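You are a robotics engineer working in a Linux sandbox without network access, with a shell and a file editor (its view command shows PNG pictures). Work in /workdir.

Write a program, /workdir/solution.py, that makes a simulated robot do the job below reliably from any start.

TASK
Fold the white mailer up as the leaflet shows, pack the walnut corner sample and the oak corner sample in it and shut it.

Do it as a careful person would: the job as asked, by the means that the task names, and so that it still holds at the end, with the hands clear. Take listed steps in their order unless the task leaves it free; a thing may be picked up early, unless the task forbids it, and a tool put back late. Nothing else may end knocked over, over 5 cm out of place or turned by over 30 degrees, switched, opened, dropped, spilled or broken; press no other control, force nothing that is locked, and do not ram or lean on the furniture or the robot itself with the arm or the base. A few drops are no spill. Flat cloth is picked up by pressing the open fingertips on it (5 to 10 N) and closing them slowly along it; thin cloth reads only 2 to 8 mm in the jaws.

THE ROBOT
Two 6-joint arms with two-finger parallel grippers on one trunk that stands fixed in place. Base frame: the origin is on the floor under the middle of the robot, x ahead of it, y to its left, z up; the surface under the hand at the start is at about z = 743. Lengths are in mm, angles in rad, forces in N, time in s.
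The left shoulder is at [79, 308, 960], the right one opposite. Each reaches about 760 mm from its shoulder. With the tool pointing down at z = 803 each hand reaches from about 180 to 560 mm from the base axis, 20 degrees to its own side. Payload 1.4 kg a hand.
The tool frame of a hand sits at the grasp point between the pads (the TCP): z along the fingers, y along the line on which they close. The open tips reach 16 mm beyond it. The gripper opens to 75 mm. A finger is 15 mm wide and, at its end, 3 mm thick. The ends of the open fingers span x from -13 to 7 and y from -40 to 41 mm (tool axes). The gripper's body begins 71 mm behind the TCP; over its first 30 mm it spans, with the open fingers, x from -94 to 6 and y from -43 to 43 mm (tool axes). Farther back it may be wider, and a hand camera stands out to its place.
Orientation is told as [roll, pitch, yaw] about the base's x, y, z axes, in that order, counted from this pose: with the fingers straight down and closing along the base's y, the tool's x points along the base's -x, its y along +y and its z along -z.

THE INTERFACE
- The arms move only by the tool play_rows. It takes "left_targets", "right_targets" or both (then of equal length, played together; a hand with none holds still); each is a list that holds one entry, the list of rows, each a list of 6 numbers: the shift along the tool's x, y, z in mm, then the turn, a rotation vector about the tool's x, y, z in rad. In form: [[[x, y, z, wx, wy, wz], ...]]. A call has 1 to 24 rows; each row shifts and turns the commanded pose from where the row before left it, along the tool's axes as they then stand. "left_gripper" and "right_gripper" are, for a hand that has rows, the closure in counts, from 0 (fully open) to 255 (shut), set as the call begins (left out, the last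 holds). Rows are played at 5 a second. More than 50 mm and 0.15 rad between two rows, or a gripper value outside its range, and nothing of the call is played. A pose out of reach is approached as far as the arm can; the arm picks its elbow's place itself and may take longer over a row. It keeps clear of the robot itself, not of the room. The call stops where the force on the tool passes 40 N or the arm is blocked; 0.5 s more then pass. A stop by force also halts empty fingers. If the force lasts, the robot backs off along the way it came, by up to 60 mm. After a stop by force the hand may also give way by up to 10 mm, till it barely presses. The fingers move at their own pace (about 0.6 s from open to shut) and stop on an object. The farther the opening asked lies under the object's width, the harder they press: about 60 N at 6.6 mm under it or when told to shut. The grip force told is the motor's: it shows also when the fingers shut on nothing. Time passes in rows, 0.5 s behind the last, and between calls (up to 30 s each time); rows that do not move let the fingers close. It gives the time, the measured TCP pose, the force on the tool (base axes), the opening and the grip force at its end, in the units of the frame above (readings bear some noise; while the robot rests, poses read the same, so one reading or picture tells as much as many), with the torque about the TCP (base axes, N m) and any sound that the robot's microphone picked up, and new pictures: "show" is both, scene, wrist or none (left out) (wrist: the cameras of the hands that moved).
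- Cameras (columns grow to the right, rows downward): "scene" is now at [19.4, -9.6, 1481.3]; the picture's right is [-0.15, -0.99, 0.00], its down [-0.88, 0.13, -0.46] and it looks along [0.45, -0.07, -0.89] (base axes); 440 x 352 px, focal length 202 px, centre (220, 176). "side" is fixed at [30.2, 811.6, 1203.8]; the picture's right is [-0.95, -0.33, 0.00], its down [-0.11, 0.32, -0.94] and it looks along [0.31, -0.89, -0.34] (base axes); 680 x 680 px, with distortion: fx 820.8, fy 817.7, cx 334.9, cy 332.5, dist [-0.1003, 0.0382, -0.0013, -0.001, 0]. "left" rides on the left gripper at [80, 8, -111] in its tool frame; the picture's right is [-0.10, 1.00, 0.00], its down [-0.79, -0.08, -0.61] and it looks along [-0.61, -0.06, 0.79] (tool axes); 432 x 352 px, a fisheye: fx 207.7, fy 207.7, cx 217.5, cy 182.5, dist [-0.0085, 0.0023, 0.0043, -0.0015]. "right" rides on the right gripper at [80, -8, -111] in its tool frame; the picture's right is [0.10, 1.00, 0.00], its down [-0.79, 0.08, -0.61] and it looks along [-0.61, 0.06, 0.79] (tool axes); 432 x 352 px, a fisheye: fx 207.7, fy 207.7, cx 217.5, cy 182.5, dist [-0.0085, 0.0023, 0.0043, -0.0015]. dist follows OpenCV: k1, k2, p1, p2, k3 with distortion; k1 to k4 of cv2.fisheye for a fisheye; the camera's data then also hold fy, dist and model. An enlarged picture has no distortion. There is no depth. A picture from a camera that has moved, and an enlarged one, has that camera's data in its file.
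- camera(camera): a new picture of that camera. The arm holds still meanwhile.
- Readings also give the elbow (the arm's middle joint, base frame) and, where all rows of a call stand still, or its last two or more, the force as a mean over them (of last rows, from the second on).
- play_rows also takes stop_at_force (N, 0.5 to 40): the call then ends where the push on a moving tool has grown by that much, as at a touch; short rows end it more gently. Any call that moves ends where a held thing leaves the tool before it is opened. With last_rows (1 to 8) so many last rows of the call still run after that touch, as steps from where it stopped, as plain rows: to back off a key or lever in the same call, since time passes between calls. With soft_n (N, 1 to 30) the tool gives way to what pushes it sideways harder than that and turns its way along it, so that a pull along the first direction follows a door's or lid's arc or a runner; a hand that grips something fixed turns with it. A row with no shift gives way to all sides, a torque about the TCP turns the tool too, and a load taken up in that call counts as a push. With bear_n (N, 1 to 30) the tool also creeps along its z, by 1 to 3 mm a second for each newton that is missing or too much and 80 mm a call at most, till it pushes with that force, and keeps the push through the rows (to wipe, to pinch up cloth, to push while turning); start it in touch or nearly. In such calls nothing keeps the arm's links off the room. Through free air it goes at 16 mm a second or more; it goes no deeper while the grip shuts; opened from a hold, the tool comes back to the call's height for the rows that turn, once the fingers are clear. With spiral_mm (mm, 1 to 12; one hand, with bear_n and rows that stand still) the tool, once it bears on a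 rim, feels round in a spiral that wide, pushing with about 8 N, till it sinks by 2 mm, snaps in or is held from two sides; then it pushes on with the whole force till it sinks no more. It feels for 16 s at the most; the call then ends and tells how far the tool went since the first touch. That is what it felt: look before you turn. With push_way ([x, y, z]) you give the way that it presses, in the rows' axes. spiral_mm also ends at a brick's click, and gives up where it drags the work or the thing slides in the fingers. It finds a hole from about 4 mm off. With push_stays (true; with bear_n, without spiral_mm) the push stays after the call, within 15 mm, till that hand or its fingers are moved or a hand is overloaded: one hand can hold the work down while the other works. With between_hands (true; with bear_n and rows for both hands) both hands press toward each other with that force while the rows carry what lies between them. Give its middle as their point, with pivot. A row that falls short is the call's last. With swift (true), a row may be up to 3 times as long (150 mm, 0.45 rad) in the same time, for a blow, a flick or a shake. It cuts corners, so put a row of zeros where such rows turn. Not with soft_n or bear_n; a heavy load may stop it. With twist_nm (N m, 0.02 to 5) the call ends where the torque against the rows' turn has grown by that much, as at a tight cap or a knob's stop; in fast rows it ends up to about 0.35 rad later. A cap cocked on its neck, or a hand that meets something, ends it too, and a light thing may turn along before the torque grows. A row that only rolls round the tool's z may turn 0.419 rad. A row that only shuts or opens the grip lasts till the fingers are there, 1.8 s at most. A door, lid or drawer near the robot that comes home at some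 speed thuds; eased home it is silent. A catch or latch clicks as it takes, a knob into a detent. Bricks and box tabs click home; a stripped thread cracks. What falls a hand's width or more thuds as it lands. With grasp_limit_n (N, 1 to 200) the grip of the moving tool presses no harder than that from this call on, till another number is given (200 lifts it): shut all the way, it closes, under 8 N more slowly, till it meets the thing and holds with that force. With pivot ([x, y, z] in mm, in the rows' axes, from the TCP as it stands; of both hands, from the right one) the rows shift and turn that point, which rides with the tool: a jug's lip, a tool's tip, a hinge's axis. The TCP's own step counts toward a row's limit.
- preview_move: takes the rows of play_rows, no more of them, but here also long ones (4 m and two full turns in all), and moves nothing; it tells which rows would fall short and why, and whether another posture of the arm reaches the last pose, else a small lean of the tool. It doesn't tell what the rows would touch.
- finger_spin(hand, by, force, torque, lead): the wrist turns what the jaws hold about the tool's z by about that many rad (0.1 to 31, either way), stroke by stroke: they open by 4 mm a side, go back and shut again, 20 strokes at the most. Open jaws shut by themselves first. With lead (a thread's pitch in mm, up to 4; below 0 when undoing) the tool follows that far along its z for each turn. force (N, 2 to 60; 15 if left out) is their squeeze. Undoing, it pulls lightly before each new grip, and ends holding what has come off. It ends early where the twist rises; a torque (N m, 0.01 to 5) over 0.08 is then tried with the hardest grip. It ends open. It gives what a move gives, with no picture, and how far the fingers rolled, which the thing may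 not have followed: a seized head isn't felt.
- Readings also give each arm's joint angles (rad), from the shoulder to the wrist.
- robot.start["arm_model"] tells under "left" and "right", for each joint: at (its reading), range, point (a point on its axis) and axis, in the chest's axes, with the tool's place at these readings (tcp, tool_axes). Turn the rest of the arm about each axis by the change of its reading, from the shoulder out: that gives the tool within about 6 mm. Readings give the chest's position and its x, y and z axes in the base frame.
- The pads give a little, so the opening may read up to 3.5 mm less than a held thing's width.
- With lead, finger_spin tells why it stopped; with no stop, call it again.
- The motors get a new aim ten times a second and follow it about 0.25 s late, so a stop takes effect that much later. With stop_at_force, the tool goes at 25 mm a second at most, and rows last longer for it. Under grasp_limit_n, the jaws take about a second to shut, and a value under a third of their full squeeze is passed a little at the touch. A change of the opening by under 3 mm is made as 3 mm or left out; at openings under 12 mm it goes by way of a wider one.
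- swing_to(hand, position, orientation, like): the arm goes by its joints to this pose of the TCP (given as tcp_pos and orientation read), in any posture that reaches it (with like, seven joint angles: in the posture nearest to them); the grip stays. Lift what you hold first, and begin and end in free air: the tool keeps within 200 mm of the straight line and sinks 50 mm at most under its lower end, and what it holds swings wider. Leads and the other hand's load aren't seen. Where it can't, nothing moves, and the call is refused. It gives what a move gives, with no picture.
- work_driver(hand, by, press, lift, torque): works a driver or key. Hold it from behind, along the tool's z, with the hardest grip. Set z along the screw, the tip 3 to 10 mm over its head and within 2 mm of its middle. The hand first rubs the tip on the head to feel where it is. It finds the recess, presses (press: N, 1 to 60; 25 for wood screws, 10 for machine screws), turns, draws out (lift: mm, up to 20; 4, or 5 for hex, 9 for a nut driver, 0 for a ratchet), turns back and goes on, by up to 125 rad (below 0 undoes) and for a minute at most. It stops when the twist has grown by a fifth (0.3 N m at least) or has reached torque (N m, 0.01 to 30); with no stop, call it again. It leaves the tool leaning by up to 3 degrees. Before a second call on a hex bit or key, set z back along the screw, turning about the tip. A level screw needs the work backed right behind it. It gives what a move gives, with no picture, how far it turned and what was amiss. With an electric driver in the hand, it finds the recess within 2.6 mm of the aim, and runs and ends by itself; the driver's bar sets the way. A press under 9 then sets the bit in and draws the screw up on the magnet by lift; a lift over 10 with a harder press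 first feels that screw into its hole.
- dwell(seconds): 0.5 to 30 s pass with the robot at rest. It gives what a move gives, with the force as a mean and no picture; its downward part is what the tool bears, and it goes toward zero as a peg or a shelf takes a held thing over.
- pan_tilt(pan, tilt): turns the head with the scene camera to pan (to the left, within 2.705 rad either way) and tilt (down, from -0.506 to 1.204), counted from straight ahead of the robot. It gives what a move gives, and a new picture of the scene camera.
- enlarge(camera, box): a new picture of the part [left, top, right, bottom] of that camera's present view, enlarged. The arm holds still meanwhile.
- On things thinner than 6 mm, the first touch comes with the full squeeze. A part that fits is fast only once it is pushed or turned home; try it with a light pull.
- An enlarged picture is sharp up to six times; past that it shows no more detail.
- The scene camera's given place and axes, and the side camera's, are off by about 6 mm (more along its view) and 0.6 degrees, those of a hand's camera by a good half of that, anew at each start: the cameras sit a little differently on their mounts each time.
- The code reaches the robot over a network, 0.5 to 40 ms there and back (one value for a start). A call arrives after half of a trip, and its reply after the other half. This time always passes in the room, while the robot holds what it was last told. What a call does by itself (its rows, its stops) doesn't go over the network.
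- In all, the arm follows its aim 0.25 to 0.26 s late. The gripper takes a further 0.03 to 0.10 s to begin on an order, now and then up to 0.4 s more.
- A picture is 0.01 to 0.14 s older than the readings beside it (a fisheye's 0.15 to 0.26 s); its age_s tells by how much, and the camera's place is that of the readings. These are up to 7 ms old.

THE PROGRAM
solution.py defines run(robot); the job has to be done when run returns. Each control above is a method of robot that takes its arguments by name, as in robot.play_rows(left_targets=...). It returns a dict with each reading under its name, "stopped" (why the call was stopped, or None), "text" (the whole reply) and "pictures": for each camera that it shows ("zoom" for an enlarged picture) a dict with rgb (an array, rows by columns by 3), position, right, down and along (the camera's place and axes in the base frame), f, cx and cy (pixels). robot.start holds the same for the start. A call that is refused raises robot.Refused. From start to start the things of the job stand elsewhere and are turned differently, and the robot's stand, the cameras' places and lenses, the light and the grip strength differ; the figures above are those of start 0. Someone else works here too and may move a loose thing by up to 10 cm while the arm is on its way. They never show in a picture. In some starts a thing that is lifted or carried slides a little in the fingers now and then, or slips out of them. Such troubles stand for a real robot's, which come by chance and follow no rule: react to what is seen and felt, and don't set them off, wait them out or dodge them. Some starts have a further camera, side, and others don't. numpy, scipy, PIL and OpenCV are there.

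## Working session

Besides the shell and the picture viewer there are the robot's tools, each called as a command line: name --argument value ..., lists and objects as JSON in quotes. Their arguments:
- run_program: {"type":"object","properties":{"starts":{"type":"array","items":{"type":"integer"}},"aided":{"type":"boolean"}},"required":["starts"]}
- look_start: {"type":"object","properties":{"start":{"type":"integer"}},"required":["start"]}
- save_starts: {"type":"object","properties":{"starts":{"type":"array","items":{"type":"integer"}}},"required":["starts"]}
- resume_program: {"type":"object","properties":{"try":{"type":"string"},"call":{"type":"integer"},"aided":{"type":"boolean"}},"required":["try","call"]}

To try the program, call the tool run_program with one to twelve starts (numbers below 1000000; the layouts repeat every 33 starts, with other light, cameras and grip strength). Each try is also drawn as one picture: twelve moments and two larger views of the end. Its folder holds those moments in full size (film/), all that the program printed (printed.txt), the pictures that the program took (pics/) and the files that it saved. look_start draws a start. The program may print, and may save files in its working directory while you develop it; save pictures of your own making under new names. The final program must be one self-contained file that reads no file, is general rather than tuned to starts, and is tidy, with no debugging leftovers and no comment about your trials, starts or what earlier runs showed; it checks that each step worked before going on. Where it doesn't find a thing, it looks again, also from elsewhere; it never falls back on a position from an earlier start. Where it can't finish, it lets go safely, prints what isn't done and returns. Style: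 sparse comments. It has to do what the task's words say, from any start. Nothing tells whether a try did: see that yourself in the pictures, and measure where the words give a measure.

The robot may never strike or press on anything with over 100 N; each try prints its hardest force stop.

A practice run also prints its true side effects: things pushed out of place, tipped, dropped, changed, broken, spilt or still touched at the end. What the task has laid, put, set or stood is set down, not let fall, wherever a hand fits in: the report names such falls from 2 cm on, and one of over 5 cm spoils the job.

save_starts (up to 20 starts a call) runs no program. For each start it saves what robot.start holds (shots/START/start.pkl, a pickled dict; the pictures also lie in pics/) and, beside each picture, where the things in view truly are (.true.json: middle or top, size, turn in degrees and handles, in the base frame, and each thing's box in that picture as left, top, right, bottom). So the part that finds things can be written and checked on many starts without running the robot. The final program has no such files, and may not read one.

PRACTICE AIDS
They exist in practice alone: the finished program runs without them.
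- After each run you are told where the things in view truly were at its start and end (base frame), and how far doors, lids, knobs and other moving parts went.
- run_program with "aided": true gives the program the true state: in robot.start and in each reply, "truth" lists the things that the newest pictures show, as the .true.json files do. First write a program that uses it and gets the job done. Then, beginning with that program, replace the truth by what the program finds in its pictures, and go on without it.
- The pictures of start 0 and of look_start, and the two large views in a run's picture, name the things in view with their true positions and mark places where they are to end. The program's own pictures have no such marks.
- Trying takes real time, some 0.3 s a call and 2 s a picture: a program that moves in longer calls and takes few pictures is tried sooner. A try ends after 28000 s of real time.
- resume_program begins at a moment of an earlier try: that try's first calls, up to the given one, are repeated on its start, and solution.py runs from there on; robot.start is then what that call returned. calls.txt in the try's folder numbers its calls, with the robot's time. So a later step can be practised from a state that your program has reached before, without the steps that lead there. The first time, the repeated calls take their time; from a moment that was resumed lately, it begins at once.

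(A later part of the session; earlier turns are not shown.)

```bash
cd /workdir && wc src/*.py lib0.py dev.py
```

```text
  125   545  3605 src/a_kin.py
   41   232  1640 src/b_cam.py
   94   540  4181 src/c_box.py
   99   642  4515 src/d_see.py
  313  1973 15649 src/e_arm.py
   98   495  4395 src/f_cell.py
  275  1704 13524 src/g_fold.py
   89   349  5794 lib0.py
   70   292  4668 dev.py
 1204  6772 57971 total
```

```bash
cd /workdir && cat src/e_arm.py src/c_box.py src/f_cell.py
```

```text
STICTION = vec(5.5, 24, 15, 12, 14, 12) / 1000
BACKLASH = vec(2.9, 1.5, 0.7, 1.6, 2.1, 1.5) / 1000
SAG = vec(0, 0, 0, 3.5, 2, 0) / 1000
STIFFNESS = vec(80, 80, 80, 10, 10, 10) * 1000
# Spread of the base's shift and turn, the joints' zeros, and the camera's shift and turn (mm, mrad).
SPREAD = vec(15, 15, 15, 12, 12, 12, 10, 15, 15, 60, 60, 60, 3, 3, 3, 5, 5, 5)
TIP = vec(0, 0, 16)
NO_PUSH = np.zeros(3)
SLAB = (vec(-200, -470, 822), vec(160, 470, 895))


def slab_distance(points):
    return np.linalg.norm(np.maximum(0, np.maximum(SLAB[0] - points, points - SLAB[1])), axis=-1)


def gap(a, b):
    """Least distance between two sets of balls."""
    return (np.linalg.norm(a[:, None, :3] - b[None, :, :3], axis=2) - a[:, None, 3] - b[None, :, 3]).min()


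def span(A, B):
    D = inverse(A) @ B
    return max(np.linalg.norm(apply(D, TIP) - TIP), 130 * np.linalg.norm(turn_vector(D[:3, :3])))


def divided(path, step):
    return [blend(A, B, t, TIP) for A, B in zip(path, path[1:])
            for t in np.linspace(0, 1, 2 + int(span(A, B) / step))[1:]]


def hand_skin(opening):
    """Points on the fingers and on the palm, in the tool's axes."""
    points = [(x, y, z) for x in np.linspace(-94, 8, 9) for y in np.linspace(-43, 43, 8) for z in (-69, -86)]
    for back in range(0, 81, 10):
        thick, wide = np.interp(back, (0, 30, 75), (2.3, 7.5, 28)), np.interp(back, (0, 55), (7, 57))
        points += [(x, s * (opening / 2 + y), 16 - back) for x in np.linspace(-wide, 6, 2 + back // 15)
                   for y in (0, thick) for s in (1, -1)]
    return np.array(points)


class Arm:
    """One arm: its readings, its calibration and the aim that it was last given."""

    def __init__(self, hand, reading):
        self.hand = hand
        self.errors = np.zeros(18)
        self.command = self.pose_in(reading)
        self.mount = None
        self.read(reading)
        self.aim, self.lead, self.push = self.joints.copy(), np.zeros(6), NO_PUSH
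        self.point, self.way, self.friction = TIP, np.zeros(6), np.array([STICTION, STICTION])

    def pose_in(self, reading):
        R = Rotation.from_euler('xyz', reading[self.hand + '_orientation']).as_matrix() @ DOWN
        return frame(R, reading[self.hand + '_tcp_pos'])

    def read(self, reading):
        self.raw = self.pose_in(reading)
        self.joints = solve_joints(self.hand, self.raw)[0]
        self.opening = reading[self.hand + '_opening']
        self.force = vec(*reading[self.hand + '_force'])
        self.lag = solve_joints(self.hand, self.command)[0] - self.joints
        self.links = self.joints - BACKLASH * np.clip(1.5 * self.lag / STICTION, -1, 1)

    def base(self, errors):
        shoulder = vec(60, 300 * SIDE[self.hand], 960)
        return nudge(frame(None, shoulder), errors[:6]) @ frame(None, -shoulder)

    def sag(self, j):
        T, points, axes = chain(self.hand, j)
        lever = np.sum(np.cross(apply(T, (-44, 0, -110)) - points, -EZ) * axes, 1)
        return SAG * np.tanh(lever / 15)

    def pose_at(self, j, errors=None):
        errors = self.errors if errors is None else errors
        return self.base(errors) @ forward(self.hand, j + errors[6:12] / 1000 + self.sag(j))

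    def joints_for(self, T):
        j, margin = solve_joints(self.hand, inverse(self.base(self.errors)) @ T)
        j = j - self.errors[6:12] / 1000
        j = j - self.sag(j)
        stretch = 0.97 - np.cos(j[2] - 0.2401) if margin > -0.03 or j[2] > 0.3 else margin
        return j, min((j - LOW).min(), (HIGH - j).min(), stretch)

    @property
    def pose(self):
        return self.pose_at(self.links)

    @property
    def goal(self):
        return self.pose_at(self.aim)

    @property
    def camera(self):
        return nudge(self.pose @ self.mount, self.errors[12:])

    def balls(self, T, opening=None):
        """The hand without its fingertips and the forearm, as rows of x, y, z and radius."""
        wide = max(33., (self.opening if opening is None else opening) / 2 + 12)
        hand = [(x, y, -76, 12) for x in (-6, -44, -82) for y in (-wide, 0, wide)]
        hand += [(-44, 0, -120, 34), (-44, 0, -166, 38), (40, 0, -115, 8), (87, 0, -115, 20)]
        hand = np.array(hand, float)
        _, joints, axes = chain(self.hand, self.joints_for(T)[0] + self.errors[6:12] / 1000)
        arm = [joints[4] + 58 * axes[4]] + [joints[3] + t * (joints[2] - joints[3]) for t in np.linspace(0, 1, 6)]
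        return np.r_[np.c_[apply(T, hand[:, :3]), hand[:, 3]], np.c_[apply(self.base(self.errors), arm), [38] * 7]]

    def calibrate(self, views):
        """views: link angles with the camera pose that was seen there. Returns each view's miss in mm."""
        def misses(errors):
            out = []
            for j, camera in views:
                T = self.pose_at(j, errors)
                D = inverse(T) @ camera @ inverse(nudge(self.mount, errors[12:]))
                out.append(np.r_[D[:3, 3], 200 * turn_vector(D[:3, :3])])
            return np.array(out)
        for loss in ('soft_l1', 'cauchy'):
            self.errors = least_squares(lambda e: np.r_[misses(e).ravel() / 0.7, e / SPREAD], self.errors,
                                        loss=loss, f_scale=3, x_scale=SPREAD, max_nfev=20).x
        return np.linalg.norm(misses(self.errors), axis=1)

    def commanded(self):
        """The pose to ask for so that the soft joints reach the aim and give the push."""
        T, points, axes = chain(self.hand, self.aim)
        torque = np.cross(axes, apply(T, self.point) - points) @ self.push
        return forward(self.hand, np.clip(self.aim + self.lead + torque / STIFFNESS, LOW + 0.005, HIGH - 0.005))

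    def sliding_lag(self, way):
        return np.where(way > 0, self.friction[0], -self.friction[1])

    def step_to(self, T, push):
        j = self.joints_for(T)[0]
        d = j - self.aim
        full = self.sliding_lag(d) + np.sign(d) * BACKLASH
        self.lead += (full - self.lead) * np.minimum(np.abs(d) / 0.003, 1)
        self.aim, self.push = j, push
        self.way = np.where(np.abs(d) > 0.003, np.sign(d), 0)
        return self.commanded()

    def learn_friction(self):
        for row, way in enumerate((1, -1)):
            seen = np.clip(way * self.lag, 0.2 * STICTION, 1.7 * STICTION)
            self.friction[row] += 0.4 * (seen - self.friction[row]) * (self.way == way)

    def trim(self):
        """Moves the few joints that bring the fingertip home best, and lets the others stick."""
        T, points, axes = chain(self.hand, self.joints)
        J = np.cross(axes, apply(T, TIP) - points).T
        miss = apply(self.goal, TIP) - apply(self.pose, TIP)
        options = []
        for n in (1, 2, 3):
            for used in map(list, itertools.combinations(range(5), n)):
                d = np.zeros(6)
                d[used] = np.linalg.solve(J[:, used].T @ J[:, used] + 900 * np.eye(n), J[:, used].T @ miss)
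                doubt = np.where(d * self.way > 0, 0.002, 0.003)[used] * np.linalg.norm(J[:, used], axis=0)
                skew = 60 * axes.T @ (self.links + d - self.aim)
                options.append((np.sum((J @ d - miss) ** 2) + np.sum(doubt ** 2) + np.sum(skew ** 2), d))
        d = min(options, key=lambda o: o[0])[1]
        lag = np.sign(d) * np.maximum(np.abs(self.sliding_lag(d)), np.minimum(np.sign(d) * self.lag, 2 * STICTION))
        self.lead, self.way = self.joints + d + lag - self.aim, np.sign(d)
        return self.commanded()


class Hands:
    """Moves both arms along paths of true tool poses."""

    def __init__(self, robot):
        self.robot = robot
        self.arms = {hand: Arm(hand, robot.start) for hand in SIDE}
        self.heard = ''
        self.carrying = False
        self.table = 750.

    def room(self, hand, T, opening=None):
        """How far (about mm) a pose is from the joints' limits, the robot's body and the board."""
        arm = self.arms[hand]
        balls = arm.balls(T, opening)
        return min(200 * arm.joints_for(T)[1], (slab_distance(balls[:, :3]) - balls[:, 3]).min() - 22,
                   (balls[:, 2] - balls[:, 3]).min() - self.table)

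    def take(self, reply):
        if 'left_tcp_pos' in reply:
            for arm in self.arms.values():
                arm.read(reply)
        self.heard += ' '.join(line for line in reply['text'].split('\n') if 'click' in line or 'thud' in line)
        return reply

    def within_row_limits(self, poses):
        fine = {hand: [self.arms[hand].command] for hand in poses}
        for group in zip(*poses.values()):
            starts = [fine[hand][-1] for hand in poses]
            steps = [inverse(A) @ B for A, B in zip(starts, group)]
            n = 1 + int(max(max(np.linalg.norm(D[:3, 3]) / 48, np.linalg.norm(turn_vector(D[:3, :3])) / 0.145)
                            for D in steps))
            for hand, A, B in zip(poses, starts, group):
                fine[hand] += [blend(A, B, (i + 1) / n, np.zeros(3)) for i in range(n)]
        return fine

    def send(self, poses, openings=None, **options):
        for hand, mm in (openings or {}).items():
            options[hand + '_gripper'] = int(np.clip(round(255 * (1 - mm / 75)), 0, 255))
        while True:
            fine = self.within_row_limits(poses)
            for hand, path in fine.items():
                steps = [inverse(A) @ B for A, B in zip(path, path[1:25])]
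                options[hand + '_targets'] = [[np.r_[D[:3, 3], turn_vector(D[:3, :3])].tolist() for D in steps]]
            reply = self.robot.play_rows(**options)
            stop, done = reply['stopped'] or '', len(steps)
            wanted = {hand: [arm.command] for hand, arm in self.arms.items()}
            for hand, arm in self.arms.items():
                arm.command = arm.pose_in(reply) if stop else fine[hand][done] if hand in fine else arm.command
            self.take(reply)
            # Card that only brushes both fingers counts as held, and its leaving ends the call.
            if 'left the tool' in stop and not self.carrying:
                done = min(done, max(1, int(re.search(r'row (\d+)', stop + ' row 1').group(1)) - 1))
                left = {hand: path[done:done + 1] + path[done:] for hand, path in fine.items()}
                poses = {hand: left.get(hand) or wanted[hand] * max(map(len, left.values())) for hand in SIDE}
            elif stop or 'out of reach' in reply['text']:
                for arm in self.arms.values():
                    arm.aim, arm.lead, arm.push = arm.joints.copy(), np.zeros(6), NO_PUSH
                raise Trouble('a move was cut short')
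            else:
                poses = {hand: path[done + 1:] for hand, path in fine.items()}
                if not any(poses.values()):
                    return reply

    def move(self, paths, speed=60., pushes=None, openings=None, **options):
        """paths: for each hand a pose or equally many poses. pushes: the force to reach, at the end or at each pose."""
        pushes = pushes or {}
        paths = {h: [self.arms[h].goal] + (list(p) if np.ndim(p) == 3 else [p]) for h, p in paths.items()}
        count = max([2] + [len(p) for p in paths.values()])
        for hand in {**(openings or {}), **pushes}:
            paths.setdefault(hand, [self.arms[hand].goal] * count)
        marks = []
        for k in range(count - 1):
            length = max(span(p[k], p[k + 1]) for p in paths.values())
            n = max(int(np.ceil(length / (speed / 5) - 0.01)), 3 if pushes and count == 2 else 1)
            marks += [(k, (i + 1) / n) for i in range(n)]
        fine = {hand: [blend(p[k], p[k + 1], t, TIP) for k, t in marks] for hand, p in paths.items()}
        for hand, path in fine.items():
            if min(self.room(hand, T) for T in path) < min(-4, self.room(hand, paths[hand][0]) - 4):
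                raise Trouble(f'a pose is out of the {hand} hand\'s reach')
        poses = {}
        for hand, path in fine.items():
            arm = self.arms[hand]
            push = np.asarray(pushes.get(hand, arm.push), float)
            push = np.r_[[arm.push], push] if push.ndim == 2 else np.linspace(arm.push, push, count)
            poses[hand] = [arm.step_to(T, (1 - t) * push[k] + t * push[k + 1]) for T, (k, t) in zip(path, marks)]
        return self.send(poses, openings, **options)

    def settle(self, *hands, within=1.5, tries=4):
        """In free air: brings the fingertips to their aim."""
        self.send({h: [self.arms[h].command] for h in hands})
        for _ in range(tries):
            for h in hands:
                self.arms[h].learn_friction()
            hands = [h for h in hands if self.miss(h) > within]
            if not hands:
                break
            self.send({h: [self.arms[h].trim()] * 2 for h in hands})

    def miss(self, hand):
        arm = self.arms[hand]
        return np.linalg.norm(apply(arm.pose, TIP) - apply(arm.goal, TIP))

    def grip(self, openings, **options):
        return self.send({h: [self.arms[h].command] * 2 for h in openings}, openings, **options)

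    def obstacles(self):
        return np.zeros((1, 3))

    def crowding(self, hand, poses, opening, things):
        """How much a path comes too near to the things, the other arm and the arm's own limits."""
        arm, other = self.arms[hand], self.arms[OTHER[hand]]
        skin, beside, total = hand_skin(opening), other.balls(other.goal), 0.
        for T in poses:
            balls = arm.balls(T, opening)
            body = np.r_[np.c_[apply(T, skin), np.zeros(len(skin))], balls[9:]]
            free = (things.query(body[:, :3], distance_upper_bound=60)[0] - body[:, 3]).min()
            total += max(0, 14 - free) ** 2 + max(0, 32 - gap(balls, beside)) ** 2 + 4 * max(0, 4 - self.room(hand, T, opening)) ** 2
        return total

    def travel(self, hand, B, over=0., opening=None, speed=200.):
        """Through free air: up to the height `over`, across by the clearest of several detours, and down."""
        arm, things = self.arms[hand], cKDTree(self.obstacles())
        A, opening = arm.goal, arm.opening if opening is None else opening
        A1, B1 = (shifted(T, EZ * max(0., over - apply(T, TIP)[2])) for T in (A, B))
        detours = itertools.product((0, -30, -70, 40), SIDE[hand] * vec(0, 60, 140), (0, 40, 100))
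        options = []
        for detour in sorted(detours, key=np.linalg.norm):
            A2, B2 = shifted(A1, detour), shifted(B1, detour)
            ja, jb = arm.joints_for(A2)[0], arm.joints_for(B2)[0]
            across = []
            for t in np.linspace(0, 1, 7):
                T = arm.pose_at(ja + t * (jb - ja))
                straight = frame(T[:3, :3], (1 - t) * A2[:3, 3] + t * B2[:3, 3])
                across.append(straight if arm.joints_for(straight)[1] > 0 else T)
            for path in ([A1, *across[1:-1], B1], [A1, *across, B1]):
                cost = self.crowding(hand, divided(path, 18), min(opening, arm.opening), things)
                options.append((cost + 0.3 * np.linalg.norm(detour), path))
            if min(cost for cost, _ in options) < 0.3 * np.linalg.norm(detour) + 10:
                break
        cost, path = min(options, key=lambda o: o[0])
        if cost > 150: LOG('CROWDED', hand, cost, [f.name for f in traceback.extract_stack()[-4:-1]])
        if span(A, A1) > 1:
            self.move({hand: A1}, speed / 2)
        narrower = {hand: opening} if opening < arm.opening - 3 else None
        self.move({hand: path[1:]}, speed, openings=narrower, grasp_limit_n=200)
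        if opening > arm.opening + 3:
            self.grip({hand: opening})
        if span(B1, B) > 1:
            self.move({hand: B}, speed / 2)


# The mailer's cutting pattern (mm): x runs from the front wall to the lid, y to the left.
HALF = 1.5
WALL_X, WALL_Y, HEIGHT = 66.5, 108.2, 63.
EAR_Y, TOP_Y, INNER_Y, END_Y = 105., 171.4, 178.1, 240.
LID_X, TUCK_X, END_X, WING_Y = 129.5, 259., 315., 97.


def both_sides(points):
    return points + [(x, -y) for x, y in points[::-1]]


def cutting_pattern():
    """name: (parent, point on the crease, axis of the fold, outline)."""
    panels = {
        'base': (None, (0, 0), EX, both_sides([(-WALL_X, WALL_Y), (WALL_X, WALL_Y)])),
        'front': ('base', (-WALL_X, 0), EY,
                  both_sides([(-119.3, 3.5), (-123, 9), (-129.7, 11), (-129.7, 105.5), (-WALL_X, 105.5)])),
        'back': ('base', (WALL_X, 0), -EY, both_sides([(WALL_X, 105.5), (LID_X, 105.5)])),
        'lid': ('back', (LID_X, 0), -EY, both_sides([(LID_X, 97.8), (TUCK_X, 97.8)])),
        'tuck': ('lid', (TUCK_X, 0), -EY,
                 both_sides([(TUCK_X, 92.6), (293, 92.6), (304, 89.7), (312, 81.5), (END_X, 70)]))}
    for name, s in SIDE.items():
        def add(key, parent, y, outline):
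            points = [(a, s * b) for a, b in outline]
            panels[f'{name} {key}'] = (parent, (0, s * y), s * EX, points[::s])
        ear = [(70, EAR_Y), (70, 164.3), (73.7, 168), (112, 168), (125, 142.7), (127.3, EAR_Y)]
        add('front ear', 'front', EAR_Y, [(-x, y) for x, y in ear[::-1]])
        add('back ear', 'back', EAR_Y, ear)
        add('outer', 'base', WALL_Y, [(-68, WALL_Y), (-68, TOP_Y), (68, TOP_Y), (68, WALL_Y)])
        add('top', f'{name} outer', TOP_Y, [(-63.6, TOP_Y), (-63.6, INNER_Y), (63.6, INNER_Y), (63.6, TOP_Y)])
        add('inner', f'{name} top', INNER_Y,
            [(-63.5, INNER_Y), (-61, END_Y), (-48, END_Y), (-46, 242.7), (-24, 242.7), (-22, END_Y),
             (22, END_Y), (24, 242.7), (46, 242.7), (48, END_Y), (61, END_Y), (63.5, INNER_Y)])
        add('wing', 'lid', WING_Y, [(132, WING_Y), (133.3, 106), (138, 115.2), (146, 124.7), (160, 136),
                                    (186, 151.3), (233, 151.3), (252, WING_Y)])
    return {k: (parent, vec(*point, 0), axis, np.array([(x, y, 0.) for x, y in outline]))
            for k, (parent, point, axis, outline) in panels.items()}


PANELS = cutting_pattern()


def inside(outline, xy):
    hit = np.zeros(len(xy), bool)
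    for a, b in zip(outline, np.roll(outline, -1, 0)):
        if a[1] != b[1]:
            crossing = a[0] + (xy[:, 1] - a[1]) * (b[0] - a[0]) / (b[1] - a[1])
            hit ^= ((a[1] > xy[:, 1]) != (b[1] > xy[:, 1])) & (xy[:, 0] < crossing)
    return hit


def edge_samples(step=6.):
    """Points along all panel edges: panel, point, outward normal, and whether the flat blank ends there."""
    names, points, normals = [], [], []
    for name, (_, _, _, outline) in PANELS.items():
        for a, b in zip(outline, np.roll(outline, -1, 0)):
            n = int(np.linalg.norm(b - a) / step) if np.linalg.norm(b - a) > 9 else 0
            for t in (np.arange(n) + 0.5) / max(n, 1):
                names.append(name)
                points.append(a + t * (b - a))
                normals.append(np.cross(EZ, unit(b - a)))
    points, normals = np.array(points), np.array(normals)
    covered = np.any([inside(p[3], points + 6 * normals) for p in PANELS.values()], 0)
    return np.array(names), points, normals, ~covered


EDGE_PANEL, EDGE_POINT, EDGE_NORMAL, EDGE_IS_RIM = edge_samples()
RIM, RIM_NORMAL = EDGE_POINT[EDGE_IS_RIM] + HALF * EZ, EDGE_NORMAL[EDGE_IS_RIM]


def face_samples(name, step=6.):
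    outline = PANELS[name][3]
    grid = np.array([(x, y, 0) for x in np.arange(-130, END_X, step) for y in np.arange(-END_Y, END_Y, step)])
    return np.r_[grid[inside(outline, grid)], EDGE_POINT[EDGE_PANEL == name], outline]


FACES = {name: face_samples(name) for name in PANELS}


def panel_frames(pose, angles):
    frames = {None: pose}
    for name, (parent, point, axis, _) in PANELS.items():
        frames[name] = frames[parent] @ about(point, axis, angles.get(name, 0.))
    return frames


def flat_pose(x, y, z, heading):
    return frame(turn(EZ * rad(heading)), (x, y, z))


def heading_of(T):
    return deg(np.arctan2(T[1, 0], T[0, 0]))


def rest_pose(hand):
    return frame(tool_axes(20 * SIDE[hand], 12, 180 + 20 * SIDE[hand]), (260, 385 * SIDE[hand], 985))


class Bench(Hands):
    """The arms together with what the cameras have found."""

    def __init__(self, robot):
        super().__init__(robot)
        self.scene = robot.start['pictures']['scene']
        self.head_error = np.eye(4)
        self.box = None
        self.angles = {}

    @property
    def head(self):
        return camera_frame(self.scene) @ self.head_error

    def overview(self):
        self.scene = self.robot.camera(camera='scene')['pictures']['scene']
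        return self.scene

    def close_up(self, points, margin=8):
        uv = to_pixels(self.scene, apply(inverse(self.head), points))
        h, w = self.scene['rgb'].shape[:2]
        middle = (uv.min(0) + uv.max(0)) / 2
        size = vec(w, h) * np.clip(((np.ptp(uv, axis=0) + 2 * margin) / (w, h)).max(), 1 / 6, 1)
        corner = np.clip(middle - size / 2, 0, vec(w, h) - size)
        return self.robot.enlarge(camera='scene', box=[int(round(v)) for v in (*corner, *(corner + size))])['pictures']['zoom']

    def hand_view(self, hand):
        arm = self.arms[hand]
        pic = self.send({hand: [arm.command] * 3}, show='wrist')['pictures'][hand]
        if arm.mount is None:
            arm.mount = inverse(arm.raw) @ camera_frame(pic)
        return pic

    def rest(self, *hands):
        for hand in hands or SIDE:
            self.travel(hand, rest_pose(hand))

    def obstacles(self):
        if self.box is None:
            return super().obstacles()
        frames = panel_frames(self.box, self.angles)
        return np.concatenate([apply(frames[name], FACES[name]) for name in PANELS])

    def find_blank(self):
        """Finds the flat blank with the head camera; this also levels that camera and gives the board's height."""
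        for look in ((0., 1.07), (0.3, 1.0), (-0.3, 1.0)):
            self.scene = self.take(self.robot.pan_tilt(pan=look[0], tilt=look[1]))['pictures']['scene']
            self.robot.dwell(seconds=0.5)
            pose, share = match_blank(self.overview(), self.head, self.table)
            if share < 0.5:
                continue
            view, good = fit_rim([self.close_up(apply(pose, RIM))], inverse(self.head) @ pose, (16, 10, 5, 3))
            if good < 120:
                continue
            pose = self.head @ view
            parts = (RIM[:, 0] > 125, (RIM[:, 0] < 125) & (RIM[:, 1] > 0), (RIM[:, 0] < 125) & (RIM[:, 1] < 0))
            view, good = fit_rim([self.close_up(apply(pose, RIM[part]), 4) for part in parts], view, (5, 3, 3))
            pose = self.head @ view
            self.box = flat_pose(*pose[:3, 3], heading_of(pose))
            self.head_error = inverse(camera_frame(self.scene)) @ self.box @ inverse(view)
            self.table = self.box[2, 3] - HALF
            return
        raise Trouble('the flat mailer was not found')

    def calibration_poses(self, hand):
        s = SIDE[hand]
        middle = apply(self.box, (40, 0, 0))
        middle[0] = np.clip(middle[0], 350, 430)
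        way = deg(np.arctan2(middle[1] - 300 * s, middle[0] - 60))
        for dx, dy, z, roll, lean, toward in (
                (0, 120, 130, 0, 0, 0), (20, 140, 70, 85, 25, 90), (40, 40, 90, 70, 30, -90),
                (0, -60, 70, 60, 35, 180), (60, -20, 130, 0, 25, 180), (-40, -40, 70, 0, 0, 0),
                (-50, 20, 80, -60, 30, -90), (20, 0, 110, -85, 35, 150), (-20, 110, 70, -70, 10, 0),
                (50, 90, 80, -10, 30, 110)):
            T = frame(tool_axes(way + s * roll, lean, way + s * toward), middle + vec(dx, s * dy, z))
            if self.arms[hand].joints_for(T)[1] > 0.05:
                yield T

    def calibrate(self, hand):
        arm, views = self.arms[hand], []
        for T in list(self.calibration_poses(hand)):
            self.travel(hand, T, opening=0)
            pic = self.hand_view(hand)
            view, good = fit_rim([pic], inverse(arm.camera) @ self.box, (30, 25, 15, 8, 4, 3)[2 * bool(views):])
            if good > 60:
                views.append((arm.links, self.box @ inverse(view)))
                if len(views) in (1, 3):
                    arm.calibrate(views)
        misses = arm.calibrate(views) if views else np.zeros(0)
        LOG('cal', hand, misses, arm.errors)
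        self.rest(hand)
        return (misses < 3).sum() >= 6
```

```bash
cd /workdir && cat lib0.py dev.py dry.py off.py; sed -n 1,125p src/a_kin.py
```

```text
import sys
L,R='left','right'
def tip(b,h): a=b.arms[h]; return apply(inverse(b.box)@a.pose,a.point),b.box[:3,:3].T@a.force
def TRACK(b):
    b.overview(); T=Spy.truth; m=T['white mailer']; n=m['n']; A,B=[vec(0,0)],[m['centre'][:2]]
    for k,t in T.items():
        if k in NAMES: b.angles[NAMES[k]]=t['now']
    F=panel_frames(np.eye(4),b.angles)
    for k,p in (('front wall',(-66.5,0)),('back wall',(66.5,0)),('left outer wall',(0,108.2)),('right outer wall',(0,-108.2)),('lid',(129.5,0)),('left wall top',(0,171.4)),('right wall top',(0,-171.4))):
        if k in T and T[k]['n']==n: A.append(apply(F[NAMES[k]],(*p,0))[:2]); B.append(T[k]['pivot'][:2])
    A,B=np.array(A),np.array(B)
    x=least_squares(lambda x:np.r_[(apply(flat_pose(x[0],x[1],0,x[2]),np.c_[A,0*A[:,0]])[:,:2]-B).ravel(),x[2]-m['yaw']-90],[*m['centre'][:2],m['yaw']+90]).x
    T=flat_pose(x[0],x[1],0,x[2])
    if not hasattr(b,'t0'): b.t0=b.box@inverse(T)
    b.box=b.t0@T
def why(b,h,T,op=0):
    B=b.arms[h].balls(T,op); j,m=b.arms[h].joints_for(T)
    return '%4.0f %4.0f %4.0f'%(200*m,min(99,(slab_distance(B[:,:3])-B[:,3]).min()),min(99,(B[:,2]-B[:,3]).min()-b.table))
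def cloud(op):
    P=[]
    for l in np.arange(0,80,5.):
        th=np.interp(l,(0,30,75),(2.3,7.5,28)); x0=np.interp(l,(0,55),(-7,-57))
        P+=[(x,s*(op/2+y),16-l,0 if l<38 else 1) for x in np.linspace(x0,6,2+int(l/10)) for y in (0,th) for s in (1,-1)]
    P+=[(x,y,z,2) for x in np.linspace(-94,6,12) for y in np.linspace(-43,43,10) for z in (-71,-86)]
    P+=[(-44+31*np.cos(a),31*np.sin(a),z,3) for a in np.arange(0,6.28,.3) for z in np.arange(-95,-200,-10)]
    P+=[(x,0,-115,4) for x in range(-10,80,6)]+[(87+x,y,-115+z,4) for x in (-14,0,14) for y in (-22,-11,0,11,22) for z in (-14,0,14)]
    P=np.array(P,float); return P[:,:3],P[:,3].astype(int)
def card_distance(F,name,pts):
    q=apply(inverse(F[name]),pts); O=PANELS[name][3]; a=O[:,:2]; d=np.roll(a,-1,0)-a
    t=np.clip(((q[:,None,:2]-a)*d).sum(2)/(d*d).sum(1),0,1); e=np.linalg.norm(q[:,None,:2]-a-t[...,None]*d,axis=2).min(1)
    return np.hypot(np.where(inside(O,q),0,e),q[:,2])-HALF
def touch(b,h,T,op=0,box=None,lim=8,**ang):
    F=panel_frames(b.box if box is None else box,{**b.angles,**{k.replace('_',' '):v for k,v in ang.items()}}); P,k=cloud(op); P=apply(T,P); out=[]
    B=b.arms[h].balls(T,op)[-7:]
    for n in PANELS:
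        d=card_distance(F,n,P)
        out+=[f"{w}/{n}:{d[k==i].min():.0f}" for i,w in enumerate(('tip','fing','palm','neck','cam')) if d[k==i].min()<lim]
        d=(card_distance(F,n,B[:,:3])-B[:,3]).min()
        if d<lim: out.append(f'arm/{n}:{d:.0f}')
    return ' '.join(out).replace('left ','L').replace('right ','R')
def start(robot,ck='006_start22/ck_cal.pkl'):
    b=RESUME(Spy(robot),Folder,ck)
    if ck.startswith('006'):
        for a in b.arms.values(): a.way,a.friction=np.zeros(6),np.array([STICTION,STICTION])
    b.__dict__.setdefault('carrying',False)
    return b
def _look(b,label=''):
    if not DRY: TRACK(b); LOG('look',label,TRUE(b)); CHECK(b,Spy.n)
Folder.look=_look
def SEE(b,h,label,at=(0,0,30)):
    if not DRY: LOG(label,tip(b,h)[0],'to',apply(inverse(b.box)@b.arms[h].goal,b.arms[h].point),'op',b.arms[h].opening,' '.join(x for x in ANG(b,at).split() if '=' not in x or not ONLY or x.split('=')[0] in ONLY))
def HIT(b,h,T,op,label,lim=3,**ang):
    if DRY:
        s=touch(b,h,T,op,lim=lim,**ang).replace(' ear','ear')
        s=' '.join(x for x in s.split() if not x.startswith('tip') or int(x.split(':')[1])<-1)
        if s: print('   hit',label,s)
def clear(b,h,T,op,states,skip=('base',),tipl=0):
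    P,k=cloud(op); P=apply(T,P[P[:,2]<=16-tipl]); B=b.arms[h].balls(T,op)[-7:]; best=(99,'')
    for st in states:
        F=panel_frames(b.box,{**b.angles,**st})
        for n in PANELS:
            if n not in skip: best=min(best,(min(card_distance(F,n,P).min(),(card_distance(F,n,B[:,:3])-B[:,3]).min()),n))
    return best
ONLY=[]
def ZOOM(b,h,p,r,label):
    if DRY: return
    from PIL import Image, ImageDraw
    pic=b.hand_view(h); u,v=to_pixels(pic,apply(inverse(b.arms[h].camera)@b.box,p)); u=np.clip(u,r,432-r); v=np.clip(v,.8*r,352-.8*r)
    q=b.robot.enlarge(camera=h,box=[int(u-r),int(v-.8*r),int(u+r),int(v+.8*r)])['pictures']['zoom']
    im=Image.fromarray(q['rgb']).resize((480,384),Image.LANCZOS); ImageDraw.Draw(im).text((3,3),f'{Spy.n} {label}',fill=(255,255,0),font_size=16,stroke_width=1,stroke_fill=(0,0,0))
    im.save(f'snap_{Spy.n:04d}.jpg',quality=88)
def cam_pose(b,h,target,Rm,dist):
    a=b.arms[h]; M=nudge(a.mount,a.errors[12:]); return b.at(target,Rm,M[:3,3]+dist*M[:3,2])
def RECT(b,h,p,half,label):
    if DRY: return
    from PIL import Image, ImageDraw
    pic=b.hand_view(h); V=inverse(b.arms[h].camera)@b.box; u,v=to_pixels(pic,apply(V,p)); r=max(36,1.3*half*207/apply(V,p)[2]); v=min(v,352-.8*r)
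    q=b.robot.enlarge(camera=h,box=[int(u-r),int(v-.8*r),int(u+r),int(v+.8*r)])['pictures']['zoom']
    k=240/half; J,I=np.meshgrid(np.arange(480)-240,np.arange(384)-192); P=np.stack([p[0]+J/k,p[1]-I/k,p[2]+0*I],-1)
    uv=to_pixels(q,apply(inverse(camera_frame(q))@camera_frame(pic)@V,P.reshape(-1,3))).reshape(384,480,2).astype('f')
    im=Image.fromarray(cv2.remap(q['rgb'],uv,None,cv2.INTER_CUBIC)); d=ImageDraw.Draw(im)
    for y in range(int(p[1]-half),int(p[1]+half)):
        i=192-(y-p[1])*k; d.line((0,i,20 if y%2 else 40,i),fill=(255,0,0))
        if y%2==0: d.text((42,i-6),str(y),fill=(255,0,0))
    im.save(f'snap_{Spy.n:04d}.jpg',quality=92)
def SIDES(b,h,t):
    if DRY: return
    s=ANG(b,(0,100*SIDE[h],50)); Z=b.box[:3,:3].T@b.arms[h].pose[:3,2]
    LOG(t,b.arms[h].force.round(),b.where(h),'lean %.0f'%deg(np.arctan2(-SIDE[h]*Z[1],-Z[2])),b.arms[h].opening,*[Spy.truth.get(h+' '+k,{}).get('now') for k in('outer wall','wall top','inner wall')],s[:14])
import pickle, traceback
np.set_printoptions(suppress=True,precision=1,linewidth=200)
_LOGF=open('log.txt','w')
def LOG(*a):
    print(f'[{Spy.n}]',*[round(float(x),2) if isinstance(x,(float,np.floating)) else x for x in a],file=_LOGF,flush=True)
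class Spy:
    n=0; truth={}; shots=[]
    def __init__(s,robot): s._r=robot; s.start=robot.start; s.Refused=robot.Refused; s.note(robot.start)
    def note(s,r):
        for t in r.get('truth') or []: Spy.truth[t['name'].replace('white mailer ','')]=dict(t,n=Spy.n)
    def __getattr__(s,k):
        f=getattr(s._r,k)
        def g(**a):
            Spy.n+=1; r=f(**a); s.note(r)
            if r.get('stopped'): LOG('STOPPED',r['stopped'][:70],r['left_force'],r['right_force'])
            if k=='play_rows':
                for l in r['text'].split('\n'):
                    if not l.startswith(('time','left_','right_','chest','head','stops so far','stopped in','left joints','right joints')) and l.strip(): LOG('TEXT',l[:220])
            return r
        return g
def CHECK(b,name):
    d={k:v for k,v in b.__dict__.items() if k!='robot'}
    pickle.dump((Spy.n,d),open(f'ck_{name}.pkl','wb')); LOG('CHECKPOINT',name)
def RESUME(robot,cls,path):
    n,d=pickle.load(open('/workdir/runs/'+path,'rb')); b=cls.__new__(cls); b.__dict__.update(d); b.robot=robot; Spy.n=n
    for h,a in list(b.arms.items()):
        x=Arm.__new__(Arm); x.__dict__.update(a); b.arms[h]=x
    return b
def CHECK(b,name):
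    d={k:v for k,v in b.__dict__.items() if k!='robot'}; d['arms']={h:a.__dict__ for h,a in b.arms.items()}
    pickle.dump((Spy.n,d),open(f'ck_{name}.pkl','wb'))
    if isinstance(name,str): LOG('CHECKPOINT',name)
def SNAP(b,label,cam='side',at=(20,0,50),half=210):
    from PIL import Image, ImageDraw
    n0=Spy.n
    if cam=='side':
        if not hasattr(b,'side'): b.side=b.robot.start['pictures'].get('side')
        c=b.side
        if c is None: cam='scene'
    if cam=='side':
        d=apply(b.box,at)-c['position']; z=d@c['along']; u=c['cx']+c['f']*(d@c['right'])/z; v=c['cy']+c['f']*(d@c['down'])/z; r=half*c['f']/z
        u=np.clip(u,r,680-r); v=np.clip(v,.8*r,680-.8*r)
        p=b.robot.enlarge(camera='side',box=[int(u-r),int(v-.8*r),int(u+r),int(v+.8*r)])['pictures']['zoom']
    elif cam=='scene': p=b.close_up(apply(b.box,np.array(at)+np.array([[-.7,-1,0],[.7,1,0]])*half*.8),0)
    elif half<100:
        pic=b.robot.camera(camera=cam)['pictures'][cam] if not hasattr(b,'w'+cam) else getattr(b,'w'+cam); setattr(b,'w'+cam,pic)
        u,v=to_pixels(pic,apply(inverse(b.arms[cam].mount),b.arms[cam].point)); r=half*1.4; u=np.clip(u,r,432-r); v=np.clip(v,.8*r,352-.8*r)
        p=b.robot.enlarge(camera=cam,box=[int(u-r),int(v-.8*r),int(u+r),int(v+.8*r)])['pictures']['zoom']
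    else: p=b.robot.camera(camera=cam)['pictures'][cam]
    im=Image.fromarray(p['rgb']).resize((480,384),Image.LANCZOS); ImageDraw.Draw(im).text((3,3),f'{Spy.n} {label}',fill=(255,255,0),font_size=16,stroke_width=1,stroke_fill=(0,0,0))
    im.save(f'snap_{Spy.n:04d}.jpg',quality=88); CHECK(b,Spy.n)
    T={k:t for k,t in Spy.truth.items() if t['n']>n0}
    short=lambda k:k.replace('left ','L').replace('right ','R').replace(' wall','').replace('wall ','').replace('front ear','fe').replace('back ear','be').replace('lid wing','wing')
    m=T.get('white mailer')
    LOG('SNAP',label) if label[0].isdigit() else LOG('SNAP',label,*([m['centre'],m['yaw']+90,'tilt',m['tilt']] if m else []),' '.join(f"{short(k)}={t['now']:.0f}" for k,t in sorted(T.items()) if 'now' in t and abs(t['now'])>.5))
def TIPS(b,h): a=b.arms[h]; I=inverse(b.box); return apply(I@a.pose,TIP),apply(I@a.goal,TIP),I[:3,:3]@a.force
def ANG(b,at=(0,0,20)):
    n0=Spy.n; b.close_up(apply(b.box,np.array(at)+np.array([[-.7,-1,0],[.7,1,0]])*60),0)
    T={k:t for k,t in Spy.truth.items() if t['n']>n0}
    short=lambda k:k.replace('left ','L').replace('right ','R').replace(' wall','').replace('wall ','').replace('front ear','fe').replace('back ear','be').replace('lid wing','wing')
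    m=T.get('white mailer')
    return (f"({m['centre'][0]:.0f},{m['centre'][1]:.0f},{m['yaw']+90:.0f}) t{m['tilt']} " if m else '')+' '.join(f"{short(k)}={t['now']:.0f}" for k,t in sorted(T.items()) if 'now' in t and abs(t['now'])>.5)
NAMES={'front wall':'front','back wall':'back','lid':'lid','tuck flap':'tuck'}
for _s in SIDE: NAMES.update({f'{_s} {a}':f'{_s} {c}' for a,c in [('front ear','front ear'),('back ear','back ear'),('outer wall','outer'),('wall top','top'),('inner wall','inner'),('lid wing','wing')]})
def TRUE(b,at=(0,0,20)):
    s=ANG(b,at)
    for k,t in Spy.truth.items():
        if k in NAMES: b.angles[NAMES[k]]=t['now']
    return s
DRY=False
# dry run of solution.py: ideal arms, prints tight spots
import sys,traceback
src=open('/workdir/solution.py').read().replace("open('log.txt','w')","open('/dev/null','w')")
exec(compile(src,'/workdir/solution.py','exec'))
DRY=True
class _R: start={'pictures':{}}; Refused=Exception; dwell=lambda *a,**k:{}
LOG=lambda *a:print(*a) if a[0]=='CROWDED' else None
SNAP=TRACK=CHECK=lambda *a,**k:None
TRUE=ANG=lambda *a,**k:''
def _send(s,poses,openings=None,**k):
    for h,P in poses.items():
        a=s.arms[h]; B=a.balls(a.pose_at(solve_joints(h,P[-1])[0])); d=(slab_distance(B[:,:3])-B[:,3]).min()
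        if d<22: print('CMD slab %.0f'%d,h,[f'{f.name}:{f.lineno}' for f in traceback.extract_stack()[1:-3]])
    for h,P in poses.items(): a=s.arms[h]; a.command=P[-1]; a.joints=a.links=a.aim.copy()
    for h,o in (openings or {}).items(): s.arms[h].opening=o
    return {'left_grasp_force':0,'right_grasp_force':0,'text':'','stopped':None}
Hands.send=_send; Hands.settle=lambda *a,**k:None
_room=Hands.room; _seen=[]
def room(s,h,T,opening=None):
    r=_room(s,h,T,opening)
    if sys._getframe(2).f_code.co_name!='move' and sys._getframe(1).f_code.co_name!='move': return r
    _seen.append((h,r,T)); return 100
Hands.room=room
_move=Hands.move
def mv(s,*a,**k):
    _seen.clear(); g0={h:s.arms[h].goal for h in SIDE}; out=_move(s,*a,**k)
    P={h:[T for g,_,T in _seen if g==h] for h in SIDE}; n=max(map(len,P.values()))
    g=min(gap(*[s.arms[h].balls(P[h][i] if P[h] else g0[h]) for h in SIDE]) for i in range(n))
    h,r,T=min(_seen,key=lambda x:x[1])
    if r<4 or g<30 or (slab_distance(s.arms[h].balls(T)[:,:3])-s.arms[h].balls(T)[:,3]).min()<22:
        B=s.arms[h].balls(T); j,m=s.arms[h].joints_for(T)
        print('TIGHT',[f'{f.name}:{f.lineno}' for f in traceback.extract_stack()[1:-1]],h,'joint %.0f slab %.0f board %.0f gap %.0f'%(200*m,(slab_distance(B[:,:3])-B[:,3]).min(),(B[:,2]-B[:,3]).min()-s.table,g),deg(j).round(),apply(inverse(s.box)@T,TIP).round())
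    return out
Hands.move=mv
run(_R()); print('dry ok')
# offline bench: python3 -i / exec(open('off.py').read())
import glob,os
_src=''.join(open(f).read() for f in sorted(glob.glob('/workdir/src/[a-y]_*.py')))+open('/workdir/dev.py').read().replace("open('log.txt','w')","__import__('sys').stdout")+open('/workdir/lib0.py').read()
exec(compile(_src,'src','exec'))
class _R: start={}; Refused=Exception
b=start(_R()); b.box=flat_pose(400,0,b.box[2,3],0)
for a in b.arms.values(): a.opening=0
import itertools
import re

import cv2
import numpy as np
from scipy.optimize import least_squares
from scipy.spatial import cKDTree
from scipy.spatial.transform import Rotation

SIDE = {'left': 1, 'right': -1}
OTHER = {'left': 'right', 'right': 'left'}
EX, EY, EZ = np.eye(3)
DOWN = np.diag([-1., 1., -1.])
rad, deg = np.radians, np.degrees


class Trouble(Exception):
    pass


def vec(*a):
    return np.array(a, float)


def unit(v):
    return np.asarray(v, float) / np.linalg.norm(v)


def wrap(a):
    return (a + 180) % 360 - 180


def turn(v):
    return cv2.Rodrigues(np.asarray(v, float))[0]


def turn_vector(R):
    return Rotation.from_matrix(R).as_rotvec()


def frame(R=None, p=(0, 0, 0)):
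    T = np.eye(4)
    if R is not None:
        T[:3, :3] = R
    T[:3, 3] = p
    return T


def inverse(T):
    return frame(T[:3, :3].T, -T[:3, :3].T @ T[:3, 3])


def apply(T, p):
    return np.asarray(p, float) @ T[:3, :3].T + T[:3, 3]


def about(point, axis, degrees):
    R = turn(np.asarray(axis, float) * rad(degrees))
    return frame(R, point - R @ point)


def shifted(T, d):
    return frame(T[:3, :3], T[:3, 3] + d)


# Joints: azimuth, shoulder, elbow, wrist pitch, wrist yaw, roll.
LINKS = (264.0, 252.24, 74.0)
WRIST = vec(-44, 0, -166.3)
LOW = vec(-2.58, -1.535, 0.035, -1.535, -1.535, -2.059)
HIGH = vec(2.58, 2.059, 3.054, 1.535, 1.535, 2.059)


def joints_from_reading(hand, q):
    s = SIDE[hand]
    return vec(-s * q[0], q[1], q[3], q[4], s * (q[5] - np.pi / 2), -s * q[6])


def chain(hand, j):
    """Tool frame, a point on each joint's axis, and the axes."""
    out = vec(np.cos(j[0]), np.sin(j[0]), 0)
    across = vec(-out[1], out[0], 0)
    points = [vec(60, 300 * SIDE[hand], 960)]
    points.append(points[0] + 20 * out)
    pitch = j[1] + j[2] + j[3]
    for length, a in zip(LINKS, (j[1], j[1] + j[2] - 0.2401, pitch)):
        points.append(points[-1] + length * (np.sin(a) * out + np.cos(a) * EZ))
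    points.append(points[-1])
    R5 = turn(j[0] * EZ) @ turn(pitch * EY)
    R = R5 @ turn(-j[4] * EX) @ turn(j[5] * EZ)
    axes = np.array([EZ, across, across, across, -R5[:, 0], R[:, 2]])
    return frame(R, points[-1] - R @ WRIST), np.array(points), axes


def forward(hand, j):
    return chain(hand, j)[0]


def solve_joints(hand, T):
    """Joints for a tool frame and their margin (rad) to the limits; below 0 it is out of reach."""
    w = apply(T, WRIST) - vec(60, 300 * SIDE[hand], 960)
    azimuth = np.arctan2(w[1], w[0])
    R = turn(-azimuth * EZ) @ T[:3, :3]
    yaw = np.arcsin(np.clip(R[1, 2], -1, 1))
    pitch = np.arctan2(R[0, 2], R[2, 2]) % (2 * np.pi)
    roll = np.arctan2(R[1, 0], R[1, 1])
    r = np.hypot(w[0], w[1]) - 20 - LINKS[2] * np.sin(pitch)
    z = w[2] - LINKS[2] * np.cos(pitch)
    c = (r * r + z * z - LINKS[0] ** 2 - LINKS[1] ** 2) / (2 * LINKS[0] * LINKS[1])
    bend = np.arccos(np.clip(c, -1, 1))
    shoulder = np.arctan2(r, z) - np.arctan2(LINKS[1] * np.sin(bend), LINKS[0] + LINKS[1] * np.cos(bend))
    j = vec(azimuth, shoulder, bend + 0.2401, pitch - shoulder - bend - 0.2401, yaw, roll)
    return j, min((j - LOW).min(), (HIGH - j).min(), 0.97 - c)


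def tool_axes(heading, lean=0., toward=0.):
    """Fingers down, body toward `heading`; then the wrist is leant by `lean` toward `toward` (degrees)."""
    axis = vec(-np.sin(rad(toward)), np.cos(rad(toward)), 0)
    return turn(axis * rad(lean)) @ turn(EZ * rad(heading)) @ DOWN


def blend(A, B, t, point):
    R = A[:3, :3] @ turn(t * turn_vector(A[:3, :3].T @ B[:3, :3]))
    return frame(R, (1 - t) * apply(A, point) + t * apply(B, point) - R @ point)
```

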